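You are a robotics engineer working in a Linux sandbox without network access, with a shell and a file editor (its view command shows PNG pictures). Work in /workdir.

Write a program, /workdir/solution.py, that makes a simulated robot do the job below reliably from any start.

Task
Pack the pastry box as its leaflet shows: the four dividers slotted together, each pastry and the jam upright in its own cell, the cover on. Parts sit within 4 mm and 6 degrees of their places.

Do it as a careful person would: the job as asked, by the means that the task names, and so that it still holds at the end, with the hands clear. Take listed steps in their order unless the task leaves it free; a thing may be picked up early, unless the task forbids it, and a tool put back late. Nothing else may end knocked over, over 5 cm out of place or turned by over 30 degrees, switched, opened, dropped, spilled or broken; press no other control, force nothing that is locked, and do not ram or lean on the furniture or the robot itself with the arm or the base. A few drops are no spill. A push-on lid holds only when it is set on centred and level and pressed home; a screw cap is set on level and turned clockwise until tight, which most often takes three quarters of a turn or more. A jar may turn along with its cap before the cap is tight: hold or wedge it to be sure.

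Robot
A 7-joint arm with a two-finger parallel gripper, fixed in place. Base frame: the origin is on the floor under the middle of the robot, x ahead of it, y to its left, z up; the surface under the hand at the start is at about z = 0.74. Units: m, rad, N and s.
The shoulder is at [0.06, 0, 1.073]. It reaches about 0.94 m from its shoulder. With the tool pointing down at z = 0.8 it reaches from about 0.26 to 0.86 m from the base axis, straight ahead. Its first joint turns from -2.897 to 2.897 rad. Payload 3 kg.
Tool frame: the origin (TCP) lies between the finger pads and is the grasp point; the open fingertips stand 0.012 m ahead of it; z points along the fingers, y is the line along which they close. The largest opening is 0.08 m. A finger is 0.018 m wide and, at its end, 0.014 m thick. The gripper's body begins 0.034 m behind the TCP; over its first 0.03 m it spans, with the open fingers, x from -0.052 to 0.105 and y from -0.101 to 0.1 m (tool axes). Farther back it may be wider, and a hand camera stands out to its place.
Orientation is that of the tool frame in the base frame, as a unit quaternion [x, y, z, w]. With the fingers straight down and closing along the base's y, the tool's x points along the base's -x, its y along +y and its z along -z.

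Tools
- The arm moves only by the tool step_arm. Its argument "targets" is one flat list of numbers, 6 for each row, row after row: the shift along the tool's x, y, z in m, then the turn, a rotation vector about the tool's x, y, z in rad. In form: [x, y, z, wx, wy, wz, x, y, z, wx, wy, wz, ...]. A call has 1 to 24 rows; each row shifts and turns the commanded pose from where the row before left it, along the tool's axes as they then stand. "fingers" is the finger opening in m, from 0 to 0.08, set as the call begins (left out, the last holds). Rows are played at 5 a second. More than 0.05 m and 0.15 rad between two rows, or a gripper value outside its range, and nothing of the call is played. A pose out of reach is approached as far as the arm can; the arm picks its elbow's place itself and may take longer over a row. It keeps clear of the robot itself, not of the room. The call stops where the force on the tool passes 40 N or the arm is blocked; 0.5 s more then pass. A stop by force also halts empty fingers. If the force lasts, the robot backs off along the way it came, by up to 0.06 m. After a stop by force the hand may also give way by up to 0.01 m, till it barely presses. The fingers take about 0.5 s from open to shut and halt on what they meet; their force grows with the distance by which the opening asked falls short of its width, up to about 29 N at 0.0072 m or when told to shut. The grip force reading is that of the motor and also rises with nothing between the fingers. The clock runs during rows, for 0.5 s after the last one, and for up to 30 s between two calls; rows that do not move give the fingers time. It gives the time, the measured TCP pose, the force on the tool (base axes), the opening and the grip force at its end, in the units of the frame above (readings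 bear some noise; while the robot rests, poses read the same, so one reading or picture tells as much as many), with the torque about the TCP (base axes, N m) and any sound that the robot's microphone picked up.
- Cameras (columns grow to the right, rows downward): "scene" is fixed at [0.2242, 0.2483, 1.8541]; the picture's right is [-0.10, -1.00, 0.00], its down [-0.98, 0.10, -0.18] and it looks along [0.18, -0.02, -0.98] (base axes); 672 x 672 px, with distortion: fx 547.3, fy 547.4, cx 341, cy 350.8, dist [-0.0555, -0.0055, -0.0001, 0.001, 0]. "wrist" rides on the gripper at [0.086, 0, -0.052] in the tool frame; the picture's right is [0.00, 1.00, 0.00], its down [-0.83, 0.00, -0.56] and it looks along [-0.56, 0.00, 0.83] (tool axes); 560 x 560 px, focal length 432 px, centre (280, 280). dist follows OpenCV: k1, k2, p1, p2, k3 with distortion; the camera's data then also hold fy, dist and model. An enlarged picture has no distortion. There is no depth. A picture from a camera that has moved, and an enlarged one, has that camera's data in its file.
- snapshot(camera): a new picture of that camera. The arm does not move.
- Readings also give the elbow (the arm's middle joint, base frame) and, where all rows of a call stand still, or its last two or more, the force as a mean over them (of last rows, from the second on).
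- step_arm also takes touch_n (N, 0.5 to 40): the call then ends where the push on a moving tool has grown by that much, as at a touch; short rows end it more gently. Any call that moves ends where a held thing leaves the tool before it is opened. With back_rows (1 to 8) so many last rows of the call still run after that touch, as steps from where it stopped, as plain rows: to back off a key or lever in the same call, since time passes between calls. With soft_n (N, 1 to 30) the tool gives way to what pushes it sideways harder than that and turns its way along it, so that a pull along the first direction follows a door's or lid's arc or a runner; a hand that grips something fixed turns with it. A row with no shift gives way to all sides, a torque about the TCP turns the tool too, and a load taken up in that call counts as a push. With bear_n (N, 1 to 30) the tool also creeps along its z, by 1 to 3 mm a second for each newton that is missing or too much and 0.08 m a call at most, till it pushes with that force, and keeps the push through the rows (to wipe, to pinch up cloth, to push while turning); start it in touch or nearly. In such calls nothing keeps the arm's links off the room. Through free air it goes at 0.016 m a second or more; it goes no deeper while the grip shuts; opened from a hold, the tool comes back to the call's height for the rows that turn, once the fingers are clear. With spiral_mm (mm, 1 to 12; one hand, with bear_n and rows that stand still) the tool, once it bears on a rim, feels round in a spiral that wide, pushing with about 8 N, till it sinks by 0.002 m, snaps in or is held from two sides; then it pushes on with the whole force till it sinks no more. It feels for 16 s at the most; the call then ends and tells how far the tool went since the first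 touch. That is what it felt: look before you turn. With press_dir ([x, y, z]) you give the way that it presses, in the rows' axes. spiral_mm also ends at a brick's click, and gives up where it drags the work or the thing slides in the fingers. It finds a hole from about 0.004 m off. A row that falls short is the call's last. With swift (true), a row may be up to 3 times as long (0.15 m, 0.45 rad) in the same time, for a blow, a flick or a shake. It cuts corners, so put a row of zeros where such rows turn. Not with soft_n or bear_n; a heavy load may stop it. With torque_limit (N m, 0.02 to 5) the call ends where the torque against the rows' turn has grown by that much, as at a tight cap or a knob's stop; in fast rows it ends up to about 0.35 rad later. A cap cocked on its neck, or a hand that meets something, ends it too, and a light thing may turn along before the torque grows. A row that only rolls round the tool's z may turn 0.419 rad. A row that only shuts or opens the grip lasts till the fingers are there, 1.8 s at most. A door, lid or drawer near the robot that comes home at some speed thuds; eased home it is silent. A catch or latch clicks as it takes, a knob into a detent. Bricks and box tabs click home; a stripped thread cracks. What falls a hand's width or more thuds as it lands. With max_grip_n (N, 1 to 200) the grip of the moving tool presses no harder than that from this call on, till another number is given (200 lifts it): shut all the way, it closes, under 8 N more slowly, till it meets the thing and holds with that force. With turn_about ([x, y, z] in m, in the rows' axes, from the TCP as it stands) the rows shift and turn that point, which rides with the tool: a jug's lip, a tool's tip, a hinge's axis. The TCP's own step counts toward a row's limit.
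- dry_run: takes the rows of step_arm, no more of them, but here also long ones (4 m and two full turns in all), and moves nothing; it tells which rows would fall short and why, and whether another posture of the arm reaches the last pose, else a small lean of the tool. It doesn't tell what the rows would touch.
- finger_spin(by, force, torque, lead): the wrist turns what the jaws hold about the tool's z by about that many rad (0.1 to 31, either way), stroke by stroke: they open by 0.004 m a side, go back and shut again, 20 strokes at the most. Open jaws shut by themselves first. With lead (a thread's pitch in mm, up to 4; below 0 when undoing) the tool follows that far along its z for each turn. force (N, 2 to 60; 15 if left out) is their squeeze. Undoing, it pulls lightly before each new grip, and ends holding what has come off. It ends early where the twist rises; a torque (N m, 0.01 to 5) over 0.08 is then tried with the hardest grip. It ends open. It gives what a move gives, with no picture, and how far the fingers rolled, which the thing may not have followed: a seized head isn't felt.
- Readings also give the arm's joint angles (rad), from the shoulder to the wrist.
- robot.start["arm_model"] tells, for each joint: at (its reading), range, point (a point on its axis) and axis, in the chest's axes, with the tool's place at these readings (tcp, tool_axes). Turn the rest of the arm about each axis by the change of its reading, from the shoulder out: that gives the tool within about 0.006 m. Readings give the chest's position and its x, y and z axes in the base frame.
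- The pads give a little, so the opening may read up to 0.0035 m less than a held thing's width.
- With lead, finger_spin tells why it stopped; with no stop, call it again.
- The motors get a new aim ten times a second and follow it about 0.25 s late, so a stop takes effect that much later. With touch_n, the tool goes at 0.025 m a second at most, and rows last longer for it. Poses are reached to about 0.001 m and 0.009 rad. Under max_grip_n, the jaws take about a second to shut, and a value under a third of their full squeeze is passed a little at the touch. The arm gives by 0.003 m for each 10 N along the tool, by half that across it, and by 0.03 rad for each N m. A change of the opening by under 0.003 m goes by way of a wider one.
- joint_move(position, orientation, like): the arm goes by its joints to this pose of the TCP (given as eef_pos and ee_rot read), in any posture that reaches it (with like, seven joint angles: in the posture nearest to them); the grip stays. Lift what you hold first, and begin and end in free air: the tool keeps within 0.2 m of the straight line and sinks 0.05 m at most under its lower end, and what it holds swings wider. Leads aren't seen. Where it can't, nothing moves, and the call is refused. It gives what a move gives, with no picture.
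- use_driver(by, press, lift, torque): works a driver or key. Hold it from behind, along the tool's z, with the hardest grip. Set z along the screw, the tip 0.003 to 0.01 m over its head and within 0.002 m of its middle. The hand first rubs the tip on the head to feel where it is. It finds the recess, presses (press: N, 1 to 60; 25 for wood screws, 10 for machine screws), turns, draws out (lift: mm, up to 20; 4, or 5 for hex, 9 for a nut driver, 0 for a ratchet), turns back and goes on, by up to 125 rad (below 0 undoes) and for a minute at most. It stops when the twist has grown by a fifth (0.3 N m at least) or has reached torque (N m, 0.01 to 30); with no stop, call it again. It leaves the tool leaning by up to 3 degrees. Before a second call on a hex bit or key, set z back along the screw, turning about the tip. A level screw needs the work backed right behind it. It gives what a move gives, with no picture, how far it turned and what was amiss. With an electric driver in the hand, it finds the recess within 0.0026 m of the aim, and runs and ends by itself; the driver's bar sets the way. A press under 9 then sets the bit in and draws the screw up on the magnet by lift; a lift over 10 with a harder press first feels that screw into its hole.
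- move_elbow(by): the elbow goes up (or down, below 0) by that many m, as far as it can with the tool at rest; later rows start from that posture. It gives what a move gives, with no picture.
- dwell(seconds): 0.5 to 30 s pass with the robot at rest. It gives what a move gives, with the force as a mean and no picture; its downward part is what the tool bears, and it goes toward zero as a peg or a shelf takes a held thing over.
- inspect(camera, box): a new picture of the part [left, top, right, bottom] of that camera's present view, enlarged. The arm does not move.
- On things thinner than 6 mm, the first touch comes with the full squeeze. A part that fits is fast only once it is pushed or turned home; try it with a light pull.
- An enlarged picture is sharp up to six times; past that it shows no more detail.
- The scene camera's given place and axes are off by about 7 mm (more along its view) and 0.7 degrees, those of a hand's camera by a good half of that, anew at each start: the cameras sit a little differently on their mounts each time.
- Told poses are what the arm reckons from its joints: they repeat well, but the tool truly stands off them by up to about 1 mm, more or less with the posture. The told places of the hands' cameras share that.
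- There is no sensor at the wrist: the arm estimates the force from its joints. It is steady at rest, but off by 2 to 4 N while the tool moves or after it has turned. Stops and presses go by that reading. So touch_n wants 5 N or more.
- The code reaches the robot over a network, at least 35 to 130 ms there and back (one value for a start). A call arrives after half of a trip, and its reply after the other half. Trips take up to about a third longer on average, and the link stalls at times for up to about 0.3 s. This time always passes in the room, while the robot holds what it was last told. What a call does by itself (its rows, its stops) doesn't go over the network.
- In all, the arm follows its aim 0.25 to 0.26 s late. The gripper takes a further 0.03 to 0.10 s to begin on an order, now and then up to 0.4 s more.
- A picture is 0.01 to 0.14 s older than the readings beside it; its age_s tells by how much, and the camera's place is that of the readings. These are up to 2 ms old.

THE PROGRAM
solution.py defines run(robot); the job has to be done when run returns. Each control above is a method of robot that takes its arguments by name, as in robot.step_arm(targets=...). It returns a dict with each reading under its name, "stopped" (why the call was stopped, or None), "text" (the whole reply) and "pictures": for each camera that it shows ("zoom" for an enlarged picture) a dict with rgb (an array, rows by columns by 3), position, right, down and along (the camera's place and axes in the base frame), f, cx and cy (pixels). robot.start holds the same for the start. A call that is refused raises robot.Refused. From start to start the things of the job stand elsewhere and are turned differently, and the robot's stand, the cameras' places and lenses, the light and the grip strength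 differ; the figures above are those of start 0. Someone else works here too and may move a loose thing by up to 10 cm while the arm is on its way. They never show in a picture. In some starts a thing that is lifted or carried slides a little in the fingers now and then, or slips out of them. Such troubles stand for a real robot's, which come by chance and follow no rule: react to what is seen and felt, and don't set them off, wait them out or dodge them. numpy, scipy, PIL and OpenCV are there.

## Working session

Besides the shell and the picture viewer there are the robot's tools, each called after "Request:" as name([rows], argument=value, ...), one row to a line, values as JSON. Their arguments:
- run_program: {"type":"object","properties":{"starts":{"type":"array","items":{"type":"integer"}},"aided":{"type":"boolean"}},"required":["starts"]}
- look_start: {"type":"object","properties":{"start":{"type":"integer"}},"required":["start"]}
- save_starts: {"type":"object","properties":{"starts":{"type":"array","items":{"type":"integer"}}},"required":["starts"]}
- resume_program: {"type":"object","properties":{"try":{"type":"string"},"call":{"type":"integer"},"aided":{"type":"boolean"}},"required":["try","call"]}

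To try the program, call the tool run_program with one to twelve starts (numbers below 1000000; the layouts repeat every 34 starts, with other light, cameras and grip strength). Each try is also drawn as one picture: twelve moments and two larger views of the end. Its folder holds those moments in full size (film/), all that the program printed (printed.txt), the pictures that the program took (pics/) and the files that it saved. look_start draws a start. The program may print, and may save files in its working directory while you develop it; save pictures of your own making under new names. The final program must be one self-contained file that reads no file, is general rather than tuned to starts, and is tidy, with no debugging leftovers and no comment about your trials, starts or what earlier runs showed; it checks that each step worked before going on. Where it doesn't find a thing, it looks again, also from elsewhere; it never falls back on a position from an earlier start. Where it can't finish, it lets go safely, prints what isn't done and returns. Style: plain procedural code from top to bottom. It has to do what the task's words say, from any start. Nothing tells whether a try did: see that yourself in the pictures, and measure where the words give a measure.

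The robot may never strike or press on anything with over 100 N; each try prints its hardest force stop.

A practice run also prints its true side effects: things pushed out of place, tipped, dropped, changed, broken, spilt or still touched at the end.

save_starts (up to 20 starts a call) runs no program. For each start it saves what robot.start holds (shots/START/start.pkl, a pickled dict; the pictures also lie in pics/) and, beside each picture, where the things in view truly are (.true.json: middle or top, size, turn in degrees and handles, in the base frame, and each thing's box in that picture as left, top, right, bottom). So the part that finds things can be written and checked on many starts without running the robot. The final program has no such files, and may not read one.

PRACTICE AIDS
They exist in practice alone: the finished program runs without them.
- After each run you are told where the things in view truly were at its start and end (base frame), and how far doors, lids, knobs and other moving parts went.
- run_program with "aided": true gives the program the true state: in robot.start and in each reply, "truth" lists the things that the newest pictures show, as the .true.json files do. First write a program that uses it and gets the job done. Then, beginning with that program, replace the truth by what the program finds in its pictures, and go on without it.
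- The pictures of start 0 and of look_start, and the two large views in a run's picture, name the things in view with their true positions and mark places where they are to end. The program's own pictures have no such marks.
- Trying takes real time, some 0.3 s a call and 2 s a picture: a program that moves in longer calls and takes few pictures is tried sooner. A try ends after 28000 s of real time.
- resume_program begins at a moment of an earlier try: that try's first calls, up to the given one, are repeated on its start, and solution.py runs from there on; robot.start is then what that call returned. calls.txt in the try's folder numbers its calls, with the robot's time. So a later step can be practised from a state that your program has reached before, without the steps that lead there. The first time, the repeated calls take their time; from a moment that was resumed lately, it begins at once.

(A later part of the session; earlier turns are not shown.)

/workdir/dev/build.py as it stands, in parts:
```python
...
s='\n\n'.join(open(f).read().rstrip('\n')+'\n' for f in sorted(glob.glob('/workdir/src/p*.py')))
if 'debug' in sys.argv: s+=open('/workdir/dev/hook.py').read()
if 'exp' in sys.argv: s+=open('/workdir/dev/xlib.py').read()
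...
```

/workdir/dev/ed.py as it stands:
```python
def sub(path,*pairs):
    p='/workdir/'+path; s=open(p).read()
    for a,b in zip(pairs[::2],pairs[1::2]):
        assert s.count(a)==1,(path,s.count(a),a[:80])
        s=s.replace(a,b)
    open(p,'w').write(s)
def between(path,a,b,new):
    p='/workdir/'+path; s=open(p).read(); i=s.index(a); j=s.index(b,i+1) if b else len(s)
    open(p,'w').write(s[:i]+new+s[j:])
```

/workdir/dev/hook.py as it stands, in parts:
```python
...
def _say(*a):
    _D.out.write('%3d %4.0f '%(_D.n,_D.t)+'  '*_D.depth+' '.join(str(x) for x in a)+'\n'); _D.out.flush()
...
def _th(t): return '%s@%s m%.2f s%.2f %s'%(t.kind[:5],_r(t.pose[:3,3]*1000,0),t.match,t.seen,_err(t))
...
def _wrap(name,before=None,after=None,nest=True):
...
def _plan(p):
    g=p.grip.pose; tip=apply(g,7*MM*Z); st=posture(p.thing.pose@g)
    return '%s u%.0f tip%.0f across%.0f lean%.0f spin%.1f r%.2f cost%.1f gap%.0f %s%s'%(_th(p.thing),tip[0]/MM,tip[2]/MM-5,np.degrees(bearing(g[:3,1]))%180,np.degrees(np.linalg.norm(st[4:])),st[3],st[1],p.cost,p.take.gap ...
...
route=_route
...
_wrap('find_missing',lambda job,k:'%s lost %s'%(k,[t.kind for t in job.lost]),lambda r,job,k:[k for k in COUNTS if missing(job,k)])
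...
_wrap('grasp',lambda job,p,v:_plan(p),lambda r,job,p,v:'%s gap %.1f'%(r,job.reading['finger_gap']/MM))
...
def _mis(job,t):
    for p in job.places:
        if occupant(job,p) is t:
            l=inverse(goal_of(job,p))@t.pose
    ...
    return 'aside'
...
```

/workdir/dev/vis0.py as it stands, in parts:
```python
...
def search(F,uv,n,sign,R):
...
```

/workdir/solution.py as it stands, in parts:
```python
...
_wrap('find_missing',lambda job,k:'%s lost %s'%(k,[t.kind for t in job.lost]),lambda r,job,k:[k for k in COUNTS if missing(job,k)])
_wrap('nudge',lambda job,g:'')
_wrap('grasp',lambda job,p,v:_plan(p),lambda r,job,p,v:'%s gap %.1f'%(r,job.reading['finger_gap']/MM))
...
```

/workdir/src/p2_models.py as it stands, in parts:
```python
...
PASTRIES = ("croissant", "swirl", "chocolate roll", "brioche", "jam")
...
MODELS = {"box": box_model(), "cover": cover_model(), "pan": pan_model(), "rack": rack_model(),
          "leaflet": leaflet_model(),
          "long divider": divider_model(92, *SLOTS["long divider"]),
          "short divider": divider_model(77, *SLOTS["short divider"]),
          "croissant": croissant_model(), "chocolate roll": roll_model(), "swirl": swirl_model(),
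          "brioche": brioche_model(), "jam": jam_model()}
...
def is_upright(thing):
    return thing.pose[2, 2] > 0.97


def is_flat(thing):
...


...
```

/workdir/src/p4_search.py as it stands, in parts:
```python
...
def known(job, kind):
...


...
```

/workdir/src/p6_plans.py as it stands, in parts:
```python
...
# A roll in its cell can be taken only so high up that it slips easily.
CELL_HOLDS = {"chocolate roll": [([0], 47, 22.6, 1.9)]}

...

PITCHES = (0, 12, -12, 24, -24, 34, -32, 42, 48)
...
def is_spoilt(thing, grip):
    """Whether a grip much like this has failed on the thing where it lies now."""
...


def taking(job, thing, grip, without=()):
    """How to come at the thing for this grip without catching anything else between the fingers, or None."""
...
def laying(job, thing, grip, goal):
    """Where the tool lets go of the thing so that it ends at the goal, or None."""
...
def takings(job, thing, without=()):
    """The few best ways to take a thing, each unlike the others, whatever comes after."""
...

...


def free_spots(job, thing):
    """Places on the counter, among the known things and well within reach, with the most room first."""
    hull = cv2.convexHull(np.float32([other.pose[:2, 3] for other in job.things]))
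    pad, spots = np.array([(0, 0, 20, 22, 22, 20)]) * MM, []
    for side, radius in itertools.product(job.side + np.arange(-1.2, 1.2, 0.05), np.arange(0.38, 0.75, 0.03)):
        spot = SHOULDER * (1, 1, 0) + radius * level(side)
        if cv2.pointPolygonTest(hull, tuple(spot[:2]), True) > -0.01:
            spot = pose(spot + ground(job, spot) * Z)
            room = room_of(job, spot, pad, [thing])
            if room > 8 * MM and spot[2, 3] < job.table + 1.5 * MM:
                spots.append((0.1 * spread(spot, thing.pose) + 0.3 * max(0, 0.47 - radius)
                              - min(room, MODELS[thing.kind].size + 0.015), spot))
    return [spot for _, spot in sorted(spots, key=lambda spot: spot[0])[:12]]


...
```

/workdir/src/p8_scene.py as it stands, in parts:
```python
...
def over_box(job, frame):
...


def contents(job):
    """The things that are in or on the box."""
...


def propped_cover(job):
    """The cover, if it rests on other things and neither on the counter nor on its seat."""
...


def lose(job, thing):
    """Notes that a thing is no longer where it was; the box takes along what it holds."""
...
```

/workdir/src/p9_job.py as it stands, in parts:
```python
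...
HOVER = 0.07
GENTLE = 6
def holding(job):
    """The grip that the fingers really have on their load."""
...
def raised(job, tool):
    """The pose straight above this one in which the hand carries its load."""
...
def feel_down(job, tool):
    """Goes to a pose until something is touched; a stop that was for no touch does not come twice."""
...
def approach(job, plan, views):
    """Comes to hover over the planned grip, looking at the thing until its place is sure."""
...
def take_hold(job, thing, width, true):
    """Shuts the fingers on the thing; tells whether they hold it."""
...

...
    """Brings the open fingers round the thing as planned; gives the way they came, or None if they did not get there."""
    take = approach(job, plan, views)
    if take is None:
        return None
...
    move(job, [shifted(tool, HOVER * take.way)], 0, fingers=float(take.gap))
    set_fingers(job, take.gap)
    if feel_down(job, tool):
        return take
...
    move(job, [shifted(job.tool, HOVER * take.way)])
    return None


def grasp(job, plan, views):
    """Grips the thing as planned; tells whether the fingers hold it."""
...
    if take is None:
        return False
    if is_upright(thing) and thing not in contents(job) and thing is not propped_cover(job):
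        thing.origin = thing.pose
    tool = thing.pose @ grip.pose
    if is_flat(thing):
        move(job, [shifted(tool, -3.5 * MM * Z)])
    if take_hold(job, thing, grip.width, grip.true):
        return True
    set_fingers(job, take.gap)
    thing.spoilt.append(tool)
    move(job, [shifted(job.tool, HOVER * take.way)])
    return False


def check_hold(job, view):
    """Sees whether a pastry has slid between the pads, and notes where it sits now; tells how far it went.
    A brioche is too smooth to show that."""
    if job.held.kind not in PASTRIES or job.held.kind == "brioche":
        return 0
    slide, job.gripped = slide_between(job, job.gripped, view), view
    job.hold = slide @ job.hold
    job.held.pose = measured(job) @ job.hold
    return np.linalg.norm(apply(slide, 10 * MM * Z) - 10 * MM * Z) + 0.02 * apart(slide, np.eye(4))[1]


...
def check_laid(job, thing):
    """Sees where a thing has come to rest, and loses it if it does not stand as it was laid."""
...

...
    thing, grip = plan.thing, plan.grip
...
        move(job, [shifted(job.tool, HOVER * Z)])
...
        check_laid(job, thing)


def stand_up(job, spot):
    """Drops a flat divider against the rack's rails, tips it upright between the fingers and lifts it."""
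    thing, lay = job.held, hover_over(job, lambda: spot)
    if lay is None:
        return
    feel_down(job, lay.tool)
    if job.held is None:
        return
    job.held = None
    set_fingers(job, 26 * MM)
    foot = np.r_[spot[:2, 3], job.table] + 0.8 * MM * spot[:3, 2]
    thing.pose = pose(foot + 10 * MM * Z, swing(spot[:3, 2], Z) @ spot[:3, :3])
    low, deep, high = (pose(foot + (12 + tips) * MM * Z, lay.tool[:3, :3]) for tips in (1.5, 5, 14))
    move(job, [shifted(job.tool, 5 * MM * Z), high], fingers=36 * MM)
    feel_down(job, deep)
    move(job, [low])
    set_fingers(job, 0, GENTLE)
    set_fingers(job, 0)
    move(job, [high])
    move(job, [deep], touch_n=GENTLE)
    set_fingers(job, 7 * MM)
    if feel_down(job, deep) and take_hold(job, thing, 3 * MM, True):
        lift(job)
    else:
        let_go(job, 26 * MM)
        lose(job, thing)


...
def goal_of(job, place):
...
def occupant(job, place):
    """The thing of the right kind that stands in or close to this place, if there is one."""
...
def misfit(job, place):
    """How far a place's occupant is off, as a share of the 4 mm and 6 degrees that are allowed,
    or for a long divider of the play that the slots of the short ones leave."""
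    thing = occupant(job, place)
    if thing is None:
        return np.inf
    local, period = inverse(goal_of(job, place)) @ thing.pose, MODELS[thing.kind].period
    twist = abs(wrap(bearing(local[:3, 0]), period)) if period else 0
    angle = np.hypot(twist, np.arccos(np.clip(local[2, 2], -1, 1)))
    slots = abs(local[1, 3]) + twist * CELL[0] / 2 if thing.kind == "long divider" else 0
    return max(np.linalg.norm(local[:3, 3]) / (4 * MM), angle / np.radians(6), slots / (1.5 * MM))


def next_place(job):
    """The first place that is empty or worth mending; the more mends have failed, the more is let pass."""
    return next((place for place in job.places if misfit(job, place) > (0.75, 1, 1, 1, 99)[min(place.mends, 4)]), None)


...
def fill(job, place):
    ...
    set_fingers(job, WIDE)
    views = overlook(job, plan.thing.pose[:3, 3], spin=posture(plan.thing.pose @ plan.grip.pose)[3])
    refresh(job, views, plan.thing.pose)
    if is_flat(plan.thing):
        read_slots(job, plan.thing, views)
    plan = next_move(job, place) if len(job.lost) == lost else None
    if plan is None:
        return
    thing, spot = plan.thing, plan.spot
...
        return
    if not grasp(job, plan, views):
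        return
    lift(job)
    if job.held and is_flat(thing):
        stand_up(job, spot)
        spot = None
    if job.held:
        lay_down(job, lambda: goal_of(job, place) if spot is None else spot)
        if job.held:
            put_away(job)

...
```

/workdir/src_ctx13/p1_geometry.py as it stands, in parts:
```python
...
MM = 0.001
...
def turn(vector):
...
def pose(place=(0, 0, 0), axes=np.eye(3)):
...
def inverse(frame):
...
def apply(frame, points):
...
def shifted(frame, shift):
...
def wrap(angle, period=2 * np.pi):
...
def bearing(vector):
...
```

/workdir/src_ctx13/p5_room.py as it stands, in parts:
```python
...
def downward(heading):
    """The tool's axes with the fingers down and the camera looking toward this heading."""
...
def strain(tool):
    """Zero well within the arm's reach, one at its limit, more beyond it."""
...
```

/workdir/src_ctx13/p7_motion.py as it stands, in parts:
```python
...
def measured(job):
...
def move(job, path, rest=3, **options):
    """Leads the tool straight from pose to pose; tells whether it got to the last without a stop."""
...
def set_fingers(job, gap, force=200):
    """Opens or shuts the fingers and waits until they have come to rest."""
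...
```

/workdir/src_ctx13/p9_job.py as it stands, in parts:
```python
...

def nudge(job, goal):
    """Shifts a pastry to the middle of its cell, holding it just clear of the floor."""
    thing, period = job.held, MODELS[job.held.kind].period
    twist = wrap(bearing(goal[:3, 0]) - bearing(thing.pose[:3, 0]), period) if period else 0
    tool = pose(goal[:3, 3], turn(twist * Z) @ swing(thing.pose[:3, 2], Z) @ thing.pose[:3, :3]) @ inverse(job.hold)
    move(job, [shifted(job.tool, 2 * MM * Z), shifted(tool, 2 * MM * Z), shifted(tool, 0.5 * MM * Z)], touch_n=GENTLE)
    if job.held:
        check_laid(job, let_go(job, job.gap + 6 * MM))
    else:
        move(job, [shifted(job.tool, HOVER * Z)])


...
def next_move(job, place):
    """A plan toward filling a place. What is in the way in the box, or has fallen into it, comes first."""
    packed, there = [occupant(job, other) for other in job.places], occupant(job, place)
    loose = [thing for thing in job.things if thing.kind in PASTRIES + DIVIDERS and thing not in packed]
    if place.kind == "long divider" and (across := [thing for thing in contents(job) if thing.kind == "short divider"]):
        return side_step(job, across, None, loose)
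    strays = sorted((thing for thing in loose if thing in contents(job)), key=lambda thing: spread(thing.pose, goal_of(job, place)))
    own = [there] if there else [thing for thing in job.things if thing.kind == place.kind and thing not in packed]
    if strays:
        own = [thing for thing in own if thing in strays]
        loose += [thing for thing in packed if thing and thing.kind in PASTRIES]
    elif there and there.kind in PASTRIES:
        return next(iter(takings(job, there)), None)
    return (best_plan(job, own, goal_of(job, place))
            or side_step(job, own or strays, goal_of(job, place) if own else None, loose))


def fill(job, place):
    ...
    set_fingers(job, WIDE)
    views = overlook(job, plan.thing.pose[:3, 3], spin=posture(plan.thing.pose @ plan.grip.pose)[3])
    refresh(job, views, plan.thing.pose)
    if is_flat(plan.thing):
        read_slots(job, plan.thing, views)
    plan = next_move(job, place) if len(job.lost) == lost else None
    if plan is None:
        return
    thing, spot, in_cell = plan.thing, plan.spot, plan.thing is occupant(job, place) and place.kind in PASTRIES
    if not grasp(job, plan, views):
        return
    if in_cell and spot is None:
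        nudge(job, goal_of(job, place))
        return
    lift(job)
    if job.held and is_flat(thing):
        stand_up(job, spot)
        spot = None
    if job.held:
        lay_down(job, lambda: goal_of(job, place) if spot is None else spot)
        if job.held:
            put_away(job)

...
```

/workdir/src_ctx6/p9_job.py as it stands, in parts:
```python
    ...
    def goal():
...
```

```bash
cd /workdir; cat > /tmp/ops.py <<'E'
import re,glob,sys
R={}
for d in sorted(glob.glob('runs/%s*'%sys.argv[1])):
    for l in open(d+'/debug.txt'):
        m=re.search(r'OP (\S+) (\S+) (\S+) turn(\S+) gap (\S+) (\S+) dz (\S+) Fz (\S+) \| left \[(\S+) (\S+)\] (\S+) tilt(\d+) m(\S+) box (\S+)',l)
        if m:
            g=m.groups(); R.setdefault((g[0],g[1],g[2],'T' if g[3].lstrip('-')!='0' else '-'),[]).append('%4.1f F%2.0f [%4.1f %4.1f %3.0f]'%(*map(float,(g[5],g[7],g[8],g[9],g[10])),)+('t'+g[11])*(g[11]!='0')+('B'+g[13])*(float(g[13])>.8))
for k in sorted(R): print(k[1][3:],k[2].ljust(5),k[3],' | '.join(R[k]))
E
python /tmp/ops.py 031
```

```text
22.3 pos0  - 31.2 F 2 [-0.1 -1.3  -1] | 31.4 F 3 [-1.2 -0.1   1] | 31.9 F-1 [-0.3 -0.7   2]
22.3 pos0  T 31.4 F 6 [ 0.3 -0.7  -5] | 31.2 F 2 [ 0.3 -0.9  -5] | 30.8 F 0 [-0.7  0.7  -7] | 31.7 F 1 [ 2.0 -0.1  -6] | 31.7 F-1 [-1.1 -0.3  -6] | 31.9 F-0 [-0.2 -1.9  -8]
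22.3 pos1  - 30.6 F 6 [-0.3  0.5  -3] | 30.6 F 3 [-0.2 -1.4  -1] | 30.8 F-1 [-0.5  0.0  -3]
22.3 pos1  T 30.4 F 3 [-0.4 -1.0  -6] | 30.2 F 3 [-0.4  0.8  -6] | 31.0 F 3 [-0.5 -0.5  -7] | 30.4 F 3 [ 0.2 -0.9  -8] | 30.6 F 2 [-0.5 -0.9  -6] | 32.2 F 1 [ 0.6 -0.4  -5]
22.3 pos2  - 29.5 F 2 [-0.1 -1.6  -2] | 29.6 F 4 [-0.1 -1.9  -1] | 29.7 F 0 [-1.2  0.2  -2]
22.3 pos2  T 28.3 F 7 [ 0.1 -2.9  -9] | 30.0 F 6 [ 0.4 -1.3  -6] | 30.0 F 3 [ 0.3 -1.6  -8] | 29.6 F 3 [ 0.2  0.1  -6] | 29.9 F 1 [ 0.4 -0.5  -6] | 29.5 F 2 [-0.4 -1.4  -6]
22.3 pos3  - 28.9 F 8 [-0.6 -1.1  -3] | 29.1 F 5 [-0.2 -0.2  -3] | 27.7 F 4 [-0.7 -3.6  -1]
22.3 pos3  T 28.7 F 5 [-0.6 -0.3  -4] | 28.3 F 6 [-0.3 -1.5  -4] | 28.1 F 6 [-0.6 -1.7  -7] | 28.1 F 6 [ 0.0 -1.8  -7] | 29.0 F 4 [-0.9  0.4  -7] | 28.8 F 2 [ 0.5 -0.8  -6]
23.5 pos0  - 30.8 F 2 [-0.3 -1.0  -2] | 31.0 F 0 [-0.1 -1.8  -2] | 31.9 F-2 [-1.2 -1.2  -2]
23.5 pos0  T 32.5 F 2 [-0.0 -2.4  -8] | 32.3 F 1 [ 0.6 -1.9  -8] | 30.8 F-1 [-0.0 -0.6  -8] | 31.0 F-0 [ 0.7  0.3  -7] | 31.9 F-2 [ 1.0 -0.9  -7] | 32.2 F 2 [-0.2 -0.6  -6]
23.5 pos1  - 30.6 F 1 [ 0.0 -0.0   1] | 29.8 F 0 [ 0.5  0.5   1] | 34.4 F 0 [-0.2 -1.2  -1]
23.5 pos1  T 30.8 F-1 [ 0.1 -0.7  -8] | 30.2 F-1 [-0.6  0.1  -5] | 30.8 F-1 [-1.2 -1.1  -7] | 31.0 F-2 [ 0.8 -0.0  -4] | 30.4 F-0 [-0.3 -0.6  -8] | 31.3 F-0 [ 0.2 -2.5  -8]
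23.5 pos2  - 29.6 F 4 [-0.1 -1.7  -2] | 29.3 F 0 [-0.7 -1.0  -2] | 30.4 F 1 [-0.3 -0.4   1]
23.5 pos2  T 29.8 F 1 [-0.6 -0.4  -2] | 29.8 F 4 [ 0.2  0.2  -6] | 30.4 F 0 [ 0.2 -0.1  -7] | 29.3 F 1 [ 0.2 -1.5  -9] | 30.1 F 4 [ 0.1 -1.2  -8] | 29.9 F 1 [ 0.1 -0.1  -6]
23.5 pos3  - 27.9 F 4 [-0.3 -0.0  -3] | 28.7 F 2 [-0.6 -0.7  -3] | 28.4 F 0 [-0.4 -0.7  -2]
23.5 pos3  T 26.8 F 6 [ 0.7 -2.9  -9] | 27.9 F 3 [ 1.0 -1.5  -6] | 28.7 F 2 [ 0.7 -1.0  -8] | 28.9 F 2 [-1.0  0.7  -9] | 28.3 F 4 [ 0.1  0.7  -9] | 32.2 F-2 [ 0.8  0.3  -9]
```

```bash
cd /workdir && python - <<'E'
import sys; sys.path.insert(0,'dev')
from ed import *
sub('src/p6_plans.py','''CELL_HOLDS = {"chocolate roll": [([0], 47, 22.6, 1.9)]}
''','''CELL_HOLDS = {"chocolate roll": [([0], 47, 22.6, 1.9)]}

# What is hard to lift from its cell is slid between half-shut fingers: directions, widths,
# and how much farther the hand has to turn than the pastry shall.
CAGES = {"chocolate roll": [(0, 45, 1.3), (90, 30.5, 1)], "croissant": [(90, 30, 2.6)]}
''','''def free_spots(job, thing):''','''def nudging(job, thing, goal):
    """A plan to slide a pastry to the middle of its cell, closing on it the way that it is most off, or None."""
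    plans, error = [], inverse(thing.pose) @ goal
    twist = wrap(bearing(error[:3, 0]), MODELS[thing.kind].period)
    for (across, width, overturn), flip, tips in itertools.product(CAGES[thing.kind], (-90, 90), (22.7, 23.6)):
        grip = SimpleNamespace(pose=pose((tips + 12) * MM * Z, downward(np.radians(across + flip))), width=width * MM)
        end = thing.pose @ pose(error[:3, 3] * (1, 1, 0), turn(np.clip(overturn * twist, -0.5, 0.5) * Z)) @ grip.pose
        if not is_spoilt(thing, grip) and strain(end) < 1 and (take := taking(job, thing, grip)):
            cost = 0.4 * take.cost + 0.3 * tips - abs(error[:3, 3] @ grip.pose[:3, 1]) / MM - 15 * abs(twist) / overturn
            plans.append(SimpleNamespace(thing=thing, grip=grip, take=take, spot=None, end=end, cost=cost))
    return min(plans, key=lambda plan: plan.cost, default=None)


def free_spots(job, thing):''')
between('src/p9_job.py','def grasp(job, plan, views):','def check_hold','''def surround(job, plan, views):
    """Brings the open fingers round the thing as planned; gives their opening, or None if they did not get there."""
    take = approach(job, plan, views)
    if take is None:
        return None
    tool = plan.thing.pose @ plan.grip.pose
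    move(job, [shifted(tool, HOVER * take.way)], 0, fingers=float(take.gap))
    set_fingers(job, take.gap)
    if feel_down(job, tool):
        return take
    plan.thing.spoilt.append(tool)
    move(job, [shifted(job.tool, HOVER * take.way)])
    return None


def grasp(job, plan, views):
    """Grips the thing as planned; tells whether the fingers hold it."""
    thing, grip, take = plan.thing, plan.grip, surround(job, plan, views)
    if take is None:
        return False
    if is_upright(thing) and thing not in contents(job) and thing is not propped_cover(job):
        thing.origin = thing.pose
    tool = thing.pose @ grip.pose
    if is_flat(thing):
        move(job, [shifted(tool, -3.5 * MM * Z)])
    if take_hold(job, thing, grip.width, grip.true):
        return True
    set_fingers(job, take.gap)
    thing.spoilt.append(tool)
    move(job, [shifted(job.tool, HOVER * take.way)])
    return False


''')
between('src/p9_job.py','def nudge(job, goal):','def stand_up','''def nudge(job, plan, views, goal):
    """Slides a pastry over the floor to the middle of its cell."""
    thing, grip = plan.thing, plan.grip
    if surround(job, plan, views):
        error = inverse(thing.pose) @ goal
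        twist = np.clip(grip.overturn * wrap(bearing(error[:3, 0]), MODELS[thing.kind].period), -0.5, 0.5)
        set_fingers(job, grip.width, GENTLE)
        move(job, [thing.pose @ pose(error[:3, 3] * (1, 1, 0), turn(twist * Z)) @ grip.pose], touch_n=2 * GENTLE)
        set_fingers(job, grip.width + 6 * MM)
        move(job, [shifted(job.tool, HOVER * Z)])
        thing.pose = pose(np.r_[job.tool[:2, 3], thing.pose[2, 3]], turn(twist / grip.overturn * Z) @ thing.pose[:3, :3])
        check_laid(job, thing)


''')
between('src/p6_plans.py','def nudging(job, thing, goal):','def free_spots','''def nudging(job, thing, goal):
    """A plan to slide a pastry to the middle of its cell, closing on it the way that it is most off, or None."""
    plans, error = [], inverse(thing.pose) @ goal
    twist = abs(wrap(bearing(error[:3, 0]), MODELS[thing.kind].period))
    for (across, width, overturn), flip, tips in itertools.product(CAGES[thing.kind], (-90, 90), (22.7, 23.6)):
        tool = pose((tips + 12) * MM * Z, downward(np.radians(across + flip)))
        grip = SimpleNamespace(pose=tool, width=width * MM, overturn=overturn)
        if take := not is_spoilt(thing, grip) and taking(job, thing, grip):
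            cost = take.cost + tips - 2 * abs(error[:3, 3] @ tool[:3, 1]) / MM - 30 * twist / overturn
            plans.append(SimpleNamespace(thing=thing, grip=grip, take=take, spot=None, cost=cost))
    return min(plans, key=lambda plan: plan.cost, default=None)


''')
sub('src/p9_job.py','''    elif there and there.kind in PASTRIES:
        return next(iter(takings(job, there)), None)
''','''    elif there and there.kind in CAGES and there.pose[2, 2] > 0.995 and there.pose[0, :3] is not None:
        return nudging(job, there, goal_of(job, place))
'''.replace(" and there.pose[0, :3] is not None",""),
'''    thing, spot, in_cell = plan.thing, plan.spot, plan.thing is occupant(job, place) and place.kind in PASTRIES
    if not grasp(job, plan, views):
        return
    if in_cell and spot is None:
        nudge(job, goal_of(job, place))
        return
''','''    thing, spot = plan.thing, plan.spot
    if hasattr(plan.grip, "overturn"):
        nudge(job, plan, views, goal_of(job, place))
        return
    if not grasp(job, plan, views):
        return
''')
sub('src/p9_job.py','gives their opening, or None if they did not get there.','gives the way they came, or None if they did not get there.')
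sub('dev/hook.py',"_wrap('nudge',lambda job,g:'')","_wrap('nudge',lambda job,p,v,g:_plan(p)+' '+_mis(job,p.thing))")
E
sed -n '/^def next_move/,/^def look_over_box/p' src/p9_job.py; sed -n '/^def taking(/,/^def like_poses/p' src/p6_plans.py | head -8
```

```text
def next_move(job, place):
    """A plan toward filling a place. What is in the way in the box, or has fallen into it, comes first."""
    packed, there = [occupant(job, other) for other in job.places], occupant(job, place)
    loose = [thing for thing in job.things if thing.kind in PASTRIES + DIVIDERS and thing not in packed]
    if (cover := propped_cover(job)) and cover.origin is not None and (plan := best_plan(job, [cover], cover.origin)):
        plan.spot = cover.origin
        return plan
    if place.kind == "long divider" and (across := [thing for thing in contents(job) if thing.kind == "short divider"]):
        return side_step(job, across, None, loose)
    strays = sorted((thing for thing in loose if thing in contents(job)), key=lambda thing: spread(thing.pose, goal_of(job, place)))
    own = [there] if there else [thing for thing in job.things if thing.kind == place.kind and thing not in packed]
    if strays:
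        own = [thing for thing in own if thing in strays]
        loose += [thing for thing in packed if thing and thing.kind in PASTRIES]
    elif there and there.kind in CAGES and there.pose[2, 2] > 0.995:
        return nudging(job, there, goal_of(job, place))
    return (best_plan(job, own, goal_of(job, place))
            or side_step(job, own or strays, goal_of(job, place) if own else None, loose))


def fill(job, place):
    """One move toward filling a place in the box."""
    place.mends += occupant(job, place) is not None
    plan, lost = next_move(job, place), len(job.lost)
    if plan is None:
        for thing in job.things:
            thing.spoilt = []
        return
    set_fingers(job, WIDE)
    views = overlook(job, plan.thing.pose[:3, 3], spin=posture(plan.thing.pose @ plan.grip.pose)[3])
    refresh(job, views, plan.thing.pose)
    if is_flat(plan.thing):
        read_slots(job, plan.thing, views)
    plan = next_move(job, place) if len(job.lost) == lost else None
    if plan is None:
        return
    thing, spot = plan.thing, plan.spot
    if hasattr(plan.grip, "overturn"):
        nudge(job, plan, views, goal_of(job, place))
        return
    if not grasp(job, plan, views):
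        return
    lift(job)
    if job.held and is_flat(thing):
        stand_up(job, spot)
        spot = None
    if job.held:
        lay_down(job, lambda: goal_of(job, place) if spot is None else spot)
        if job.held:
            put_away(job)


def look_over_box(job):
def taking(job, thing, grip, without=()):
    """How to come at the thing for this grip without catching anything else between the fingers, or None."""
    tool, without, best = thing.pose @ grip.pose, (thing, *without), None
    cost = strain(tool)
    if cost > 1 or room_for_hand(job, tool, grip.width - 2 * MM, without) < 0.7 * MM:
        return None
    for play, narrow in ((16 * MM, 0), (11 * MM, 0.3), (7 * MM, 0.8)):
        gap = grip.width + play * (0.7 if thing.kind in DIVIDERS else 1)
```

```bash
cd /workdir && python - <<'E'
import sys; sys.path.insert(0,'dev')
from ed import *
sub('src/p9_job.py','''    elif there and there.kind in CAGES and there.pose[2, 2] > 0.995:
''','''    elif there and there is slidable(job, place):
''','''    if hasattr(plan.grip, "overturn"):
''','''    if spot is None and thing is slidable(job, place):
''','''def next_place(job):''','''def slidable(job, place):
    """A place's occupant, if it is better slid than lifted to where it belongs."""
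    thing = occupant(job, place)
    if thing and thing.kind in CAGES and thing.pose[2, 2] > 0.995 and abs(twist_to(thing, goal_of(job, place))) < 0.35:
        return thing
    return None


def next_place(job):''','''    local, period = inverse(goal_of(job, place)) @ thing.pose, MODELS[thing.kind].period
    twist = abs(wrap(bearing(local[:3, 0]), period)) if period else 0
''','''    local, twist = inverse(goal_of(job, place)) @ thing.pose, abs(twist_to(thing, goal_of(job, place)))
''','''        error = inverse(thing.pose) @ goal
        twist = np.clip(grip.overturn * wrap(bearing(error[:3, 0]), MODELS[thing.kind].period), -0.5, 0.5)
        set_fingers(job, grip.width, GENTLE)
        move(job, [thing.pose @ pose(error[:3, 3] * (1, 1, 0), turn(twist * Z)) @ grip.pose], touch_n=2 * GENTLE)
''','''        twist = np.clip(grip.overturn * twist_to(thing, goal), -0.5, 0.5)
        set_fingers(job, grip.width, GENTLE)
        end = pose(np.r_[goal[:2, 3], thing.pose[2, 3]], turn(twist * Z) @ thing.pose[:3, :3])
        move(job, [end @ grip.pose], touch_n=2 * GENTLE)
''','''        thing.pose = pose(np.r_[job.tool[:2, 3], thing.pose[2, 3]], turn(twist / grip.overturn * Z) @ thing.pose[:3, :3])
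''','''        thing.pose = between(thing.pose, end, 0.8 / grip.overturn)
''')
sub('src/p6_plans.py','''    plans, error = [], inverse(thing.pose) @ goal
    twist = abs(wrap(bearing(error[:3, 0]), MODELS[thing.kind].period))
''','''    plans, error, twist = [], apply(inverse(thing.pose), goal[:3, 3]), abs(twist_to(thing, goal))
''','abs(error[:3, 3] @ tool[:3, 1])','abs(error @ tool[:3, 1])','''def nudging(job, thing, goal):''','''def twist_to(thing, goal):
    """The least turn about the vertical after which a thing faces as at its goal."""
    period = MODELS[thing.kind].period
    return wrap(bearing(goal[:3, 0]) - bearing(thing.pose[:3, 0]), period) if period else 0


def nudging(job, thing, goal):''')
E
cat > dev/x11.py <<'E'
import re
_N=int(re.search(r'start(\d+)',os.getcwd()).group(1)); _S=SimpleNamespace(rng=np.random.default_rng(_N),done=set(),n=0)
def lay_down(job,aim,f=lay_down):
    th=job.held; rng=_S.rng; g=aim()
    if th.kind in PASTRIES and g is not None and over_box(job,g) and _N<4000:
        key=tuple(np.rint(apply(inverse(known(job,'box').pose),g[:3,3])[:2]/.05))
        if key not in _S.done and (th.kind in CAGES or rng.random()<.2):
            _S.done.add(key); s=rng.choice([-1,1],3); m=rng.integers(4)
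            x,y,a=(((4.5,0,0),(0,4.5,0),(0,0,9),(3,2.5,5))[m] if th.kind=='chocolate roll' else ((0,0,8),(0,4,0),(0,0,10),(0,2.5,6))[m] if th.kind=='croissant' else (4,2,0))*s
            _say('SABOTAGE off',th.kind,x,y,a)
            return f(job,lambda:aim()@pose((x*MM,y*MM,0),turn(np.radians(a)*Z)))
        _S.done.add(key)
    return f(job,aim)
def hover_over(job,aim,f=hover_over):
    th=job.held; rng=_S.rng
    if not th or th.kind!='cover' or _S.n>=(2 if _N<4000 else 8) or aim() is None or not over_box(job,aim()): return f(job,aim)
    _S.n+=1; lay=laying(job,th,holding(job),aim()); u=rng.choice([rng.uniform(.15,1),rng.uniform(.5,1)])
    path=route(job,raised(job,lay.tool)); i=int(np.clip(u*len(path),0,len(path)-1))
    move(job,path[:i],0) if i else None
    if job.held:
        job.held=None; move(job,path[i:i+2],fingers=.03); set_fingers(job,.08); th.pose=measured(job)@job.hold; lose(job,th)
        _say('SABOTAGE drop cover u%.2f'%u)
    return None
def search_at(job,place,kinds,f=search_at):
    f(job,place,kinds)
    if 'cover' in kinds and known(job,'cover'): _say('SABOTAGE result',_th(known(job,'cover')),'tilt %.1f'%np.degrees(np.arccos(min(1,known(job,'cover').pose[2,2]))))
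if _N>=4000:
    def places_in_box(f=places_in_box): return f()[-1:]
    def next_place(job,f=next_place):
        for p in job.places: p.tries=min(p.tries,5); p.mends=min(p.mends,1)
        return f(job)
E
python dev/build.py debug dev/x11.py && cat dev/lab.py | head -12
```

```text
2389 lines
import glob, pickle, sys, time, os
for _f in sorted(glob.glob('/workdir/src/p*.py')): exec(compile(open(_f).read(),_f,'exec'))
np.set_printoptions(precision=4,suppress=True,linewidth=200)
NAMES={'pastry box':'box','box cover':'cover','pastry pan':'pan','leaflet':'leaflet','long divider':'long divider','short divider':'short divider','mini chocolate roll':'chocolate roll','mini cinnamon swirl':'swirl','mini croissant':'croissant','mini brioche':'brioche','mini jam pot':'jam'}
def true_things(truth):
    out=[]
    for t in truth:
        k=NAMES.get(t['name'])
        if not k: continue
        c=np.array(t['centre']); R=turn(np.radians(t['yaw'])*Z)
        if k in DIVIDERS:
            P=pose(c,R@turn(np.pi/2*X) if 45<t['tilt']<135 else R)
```

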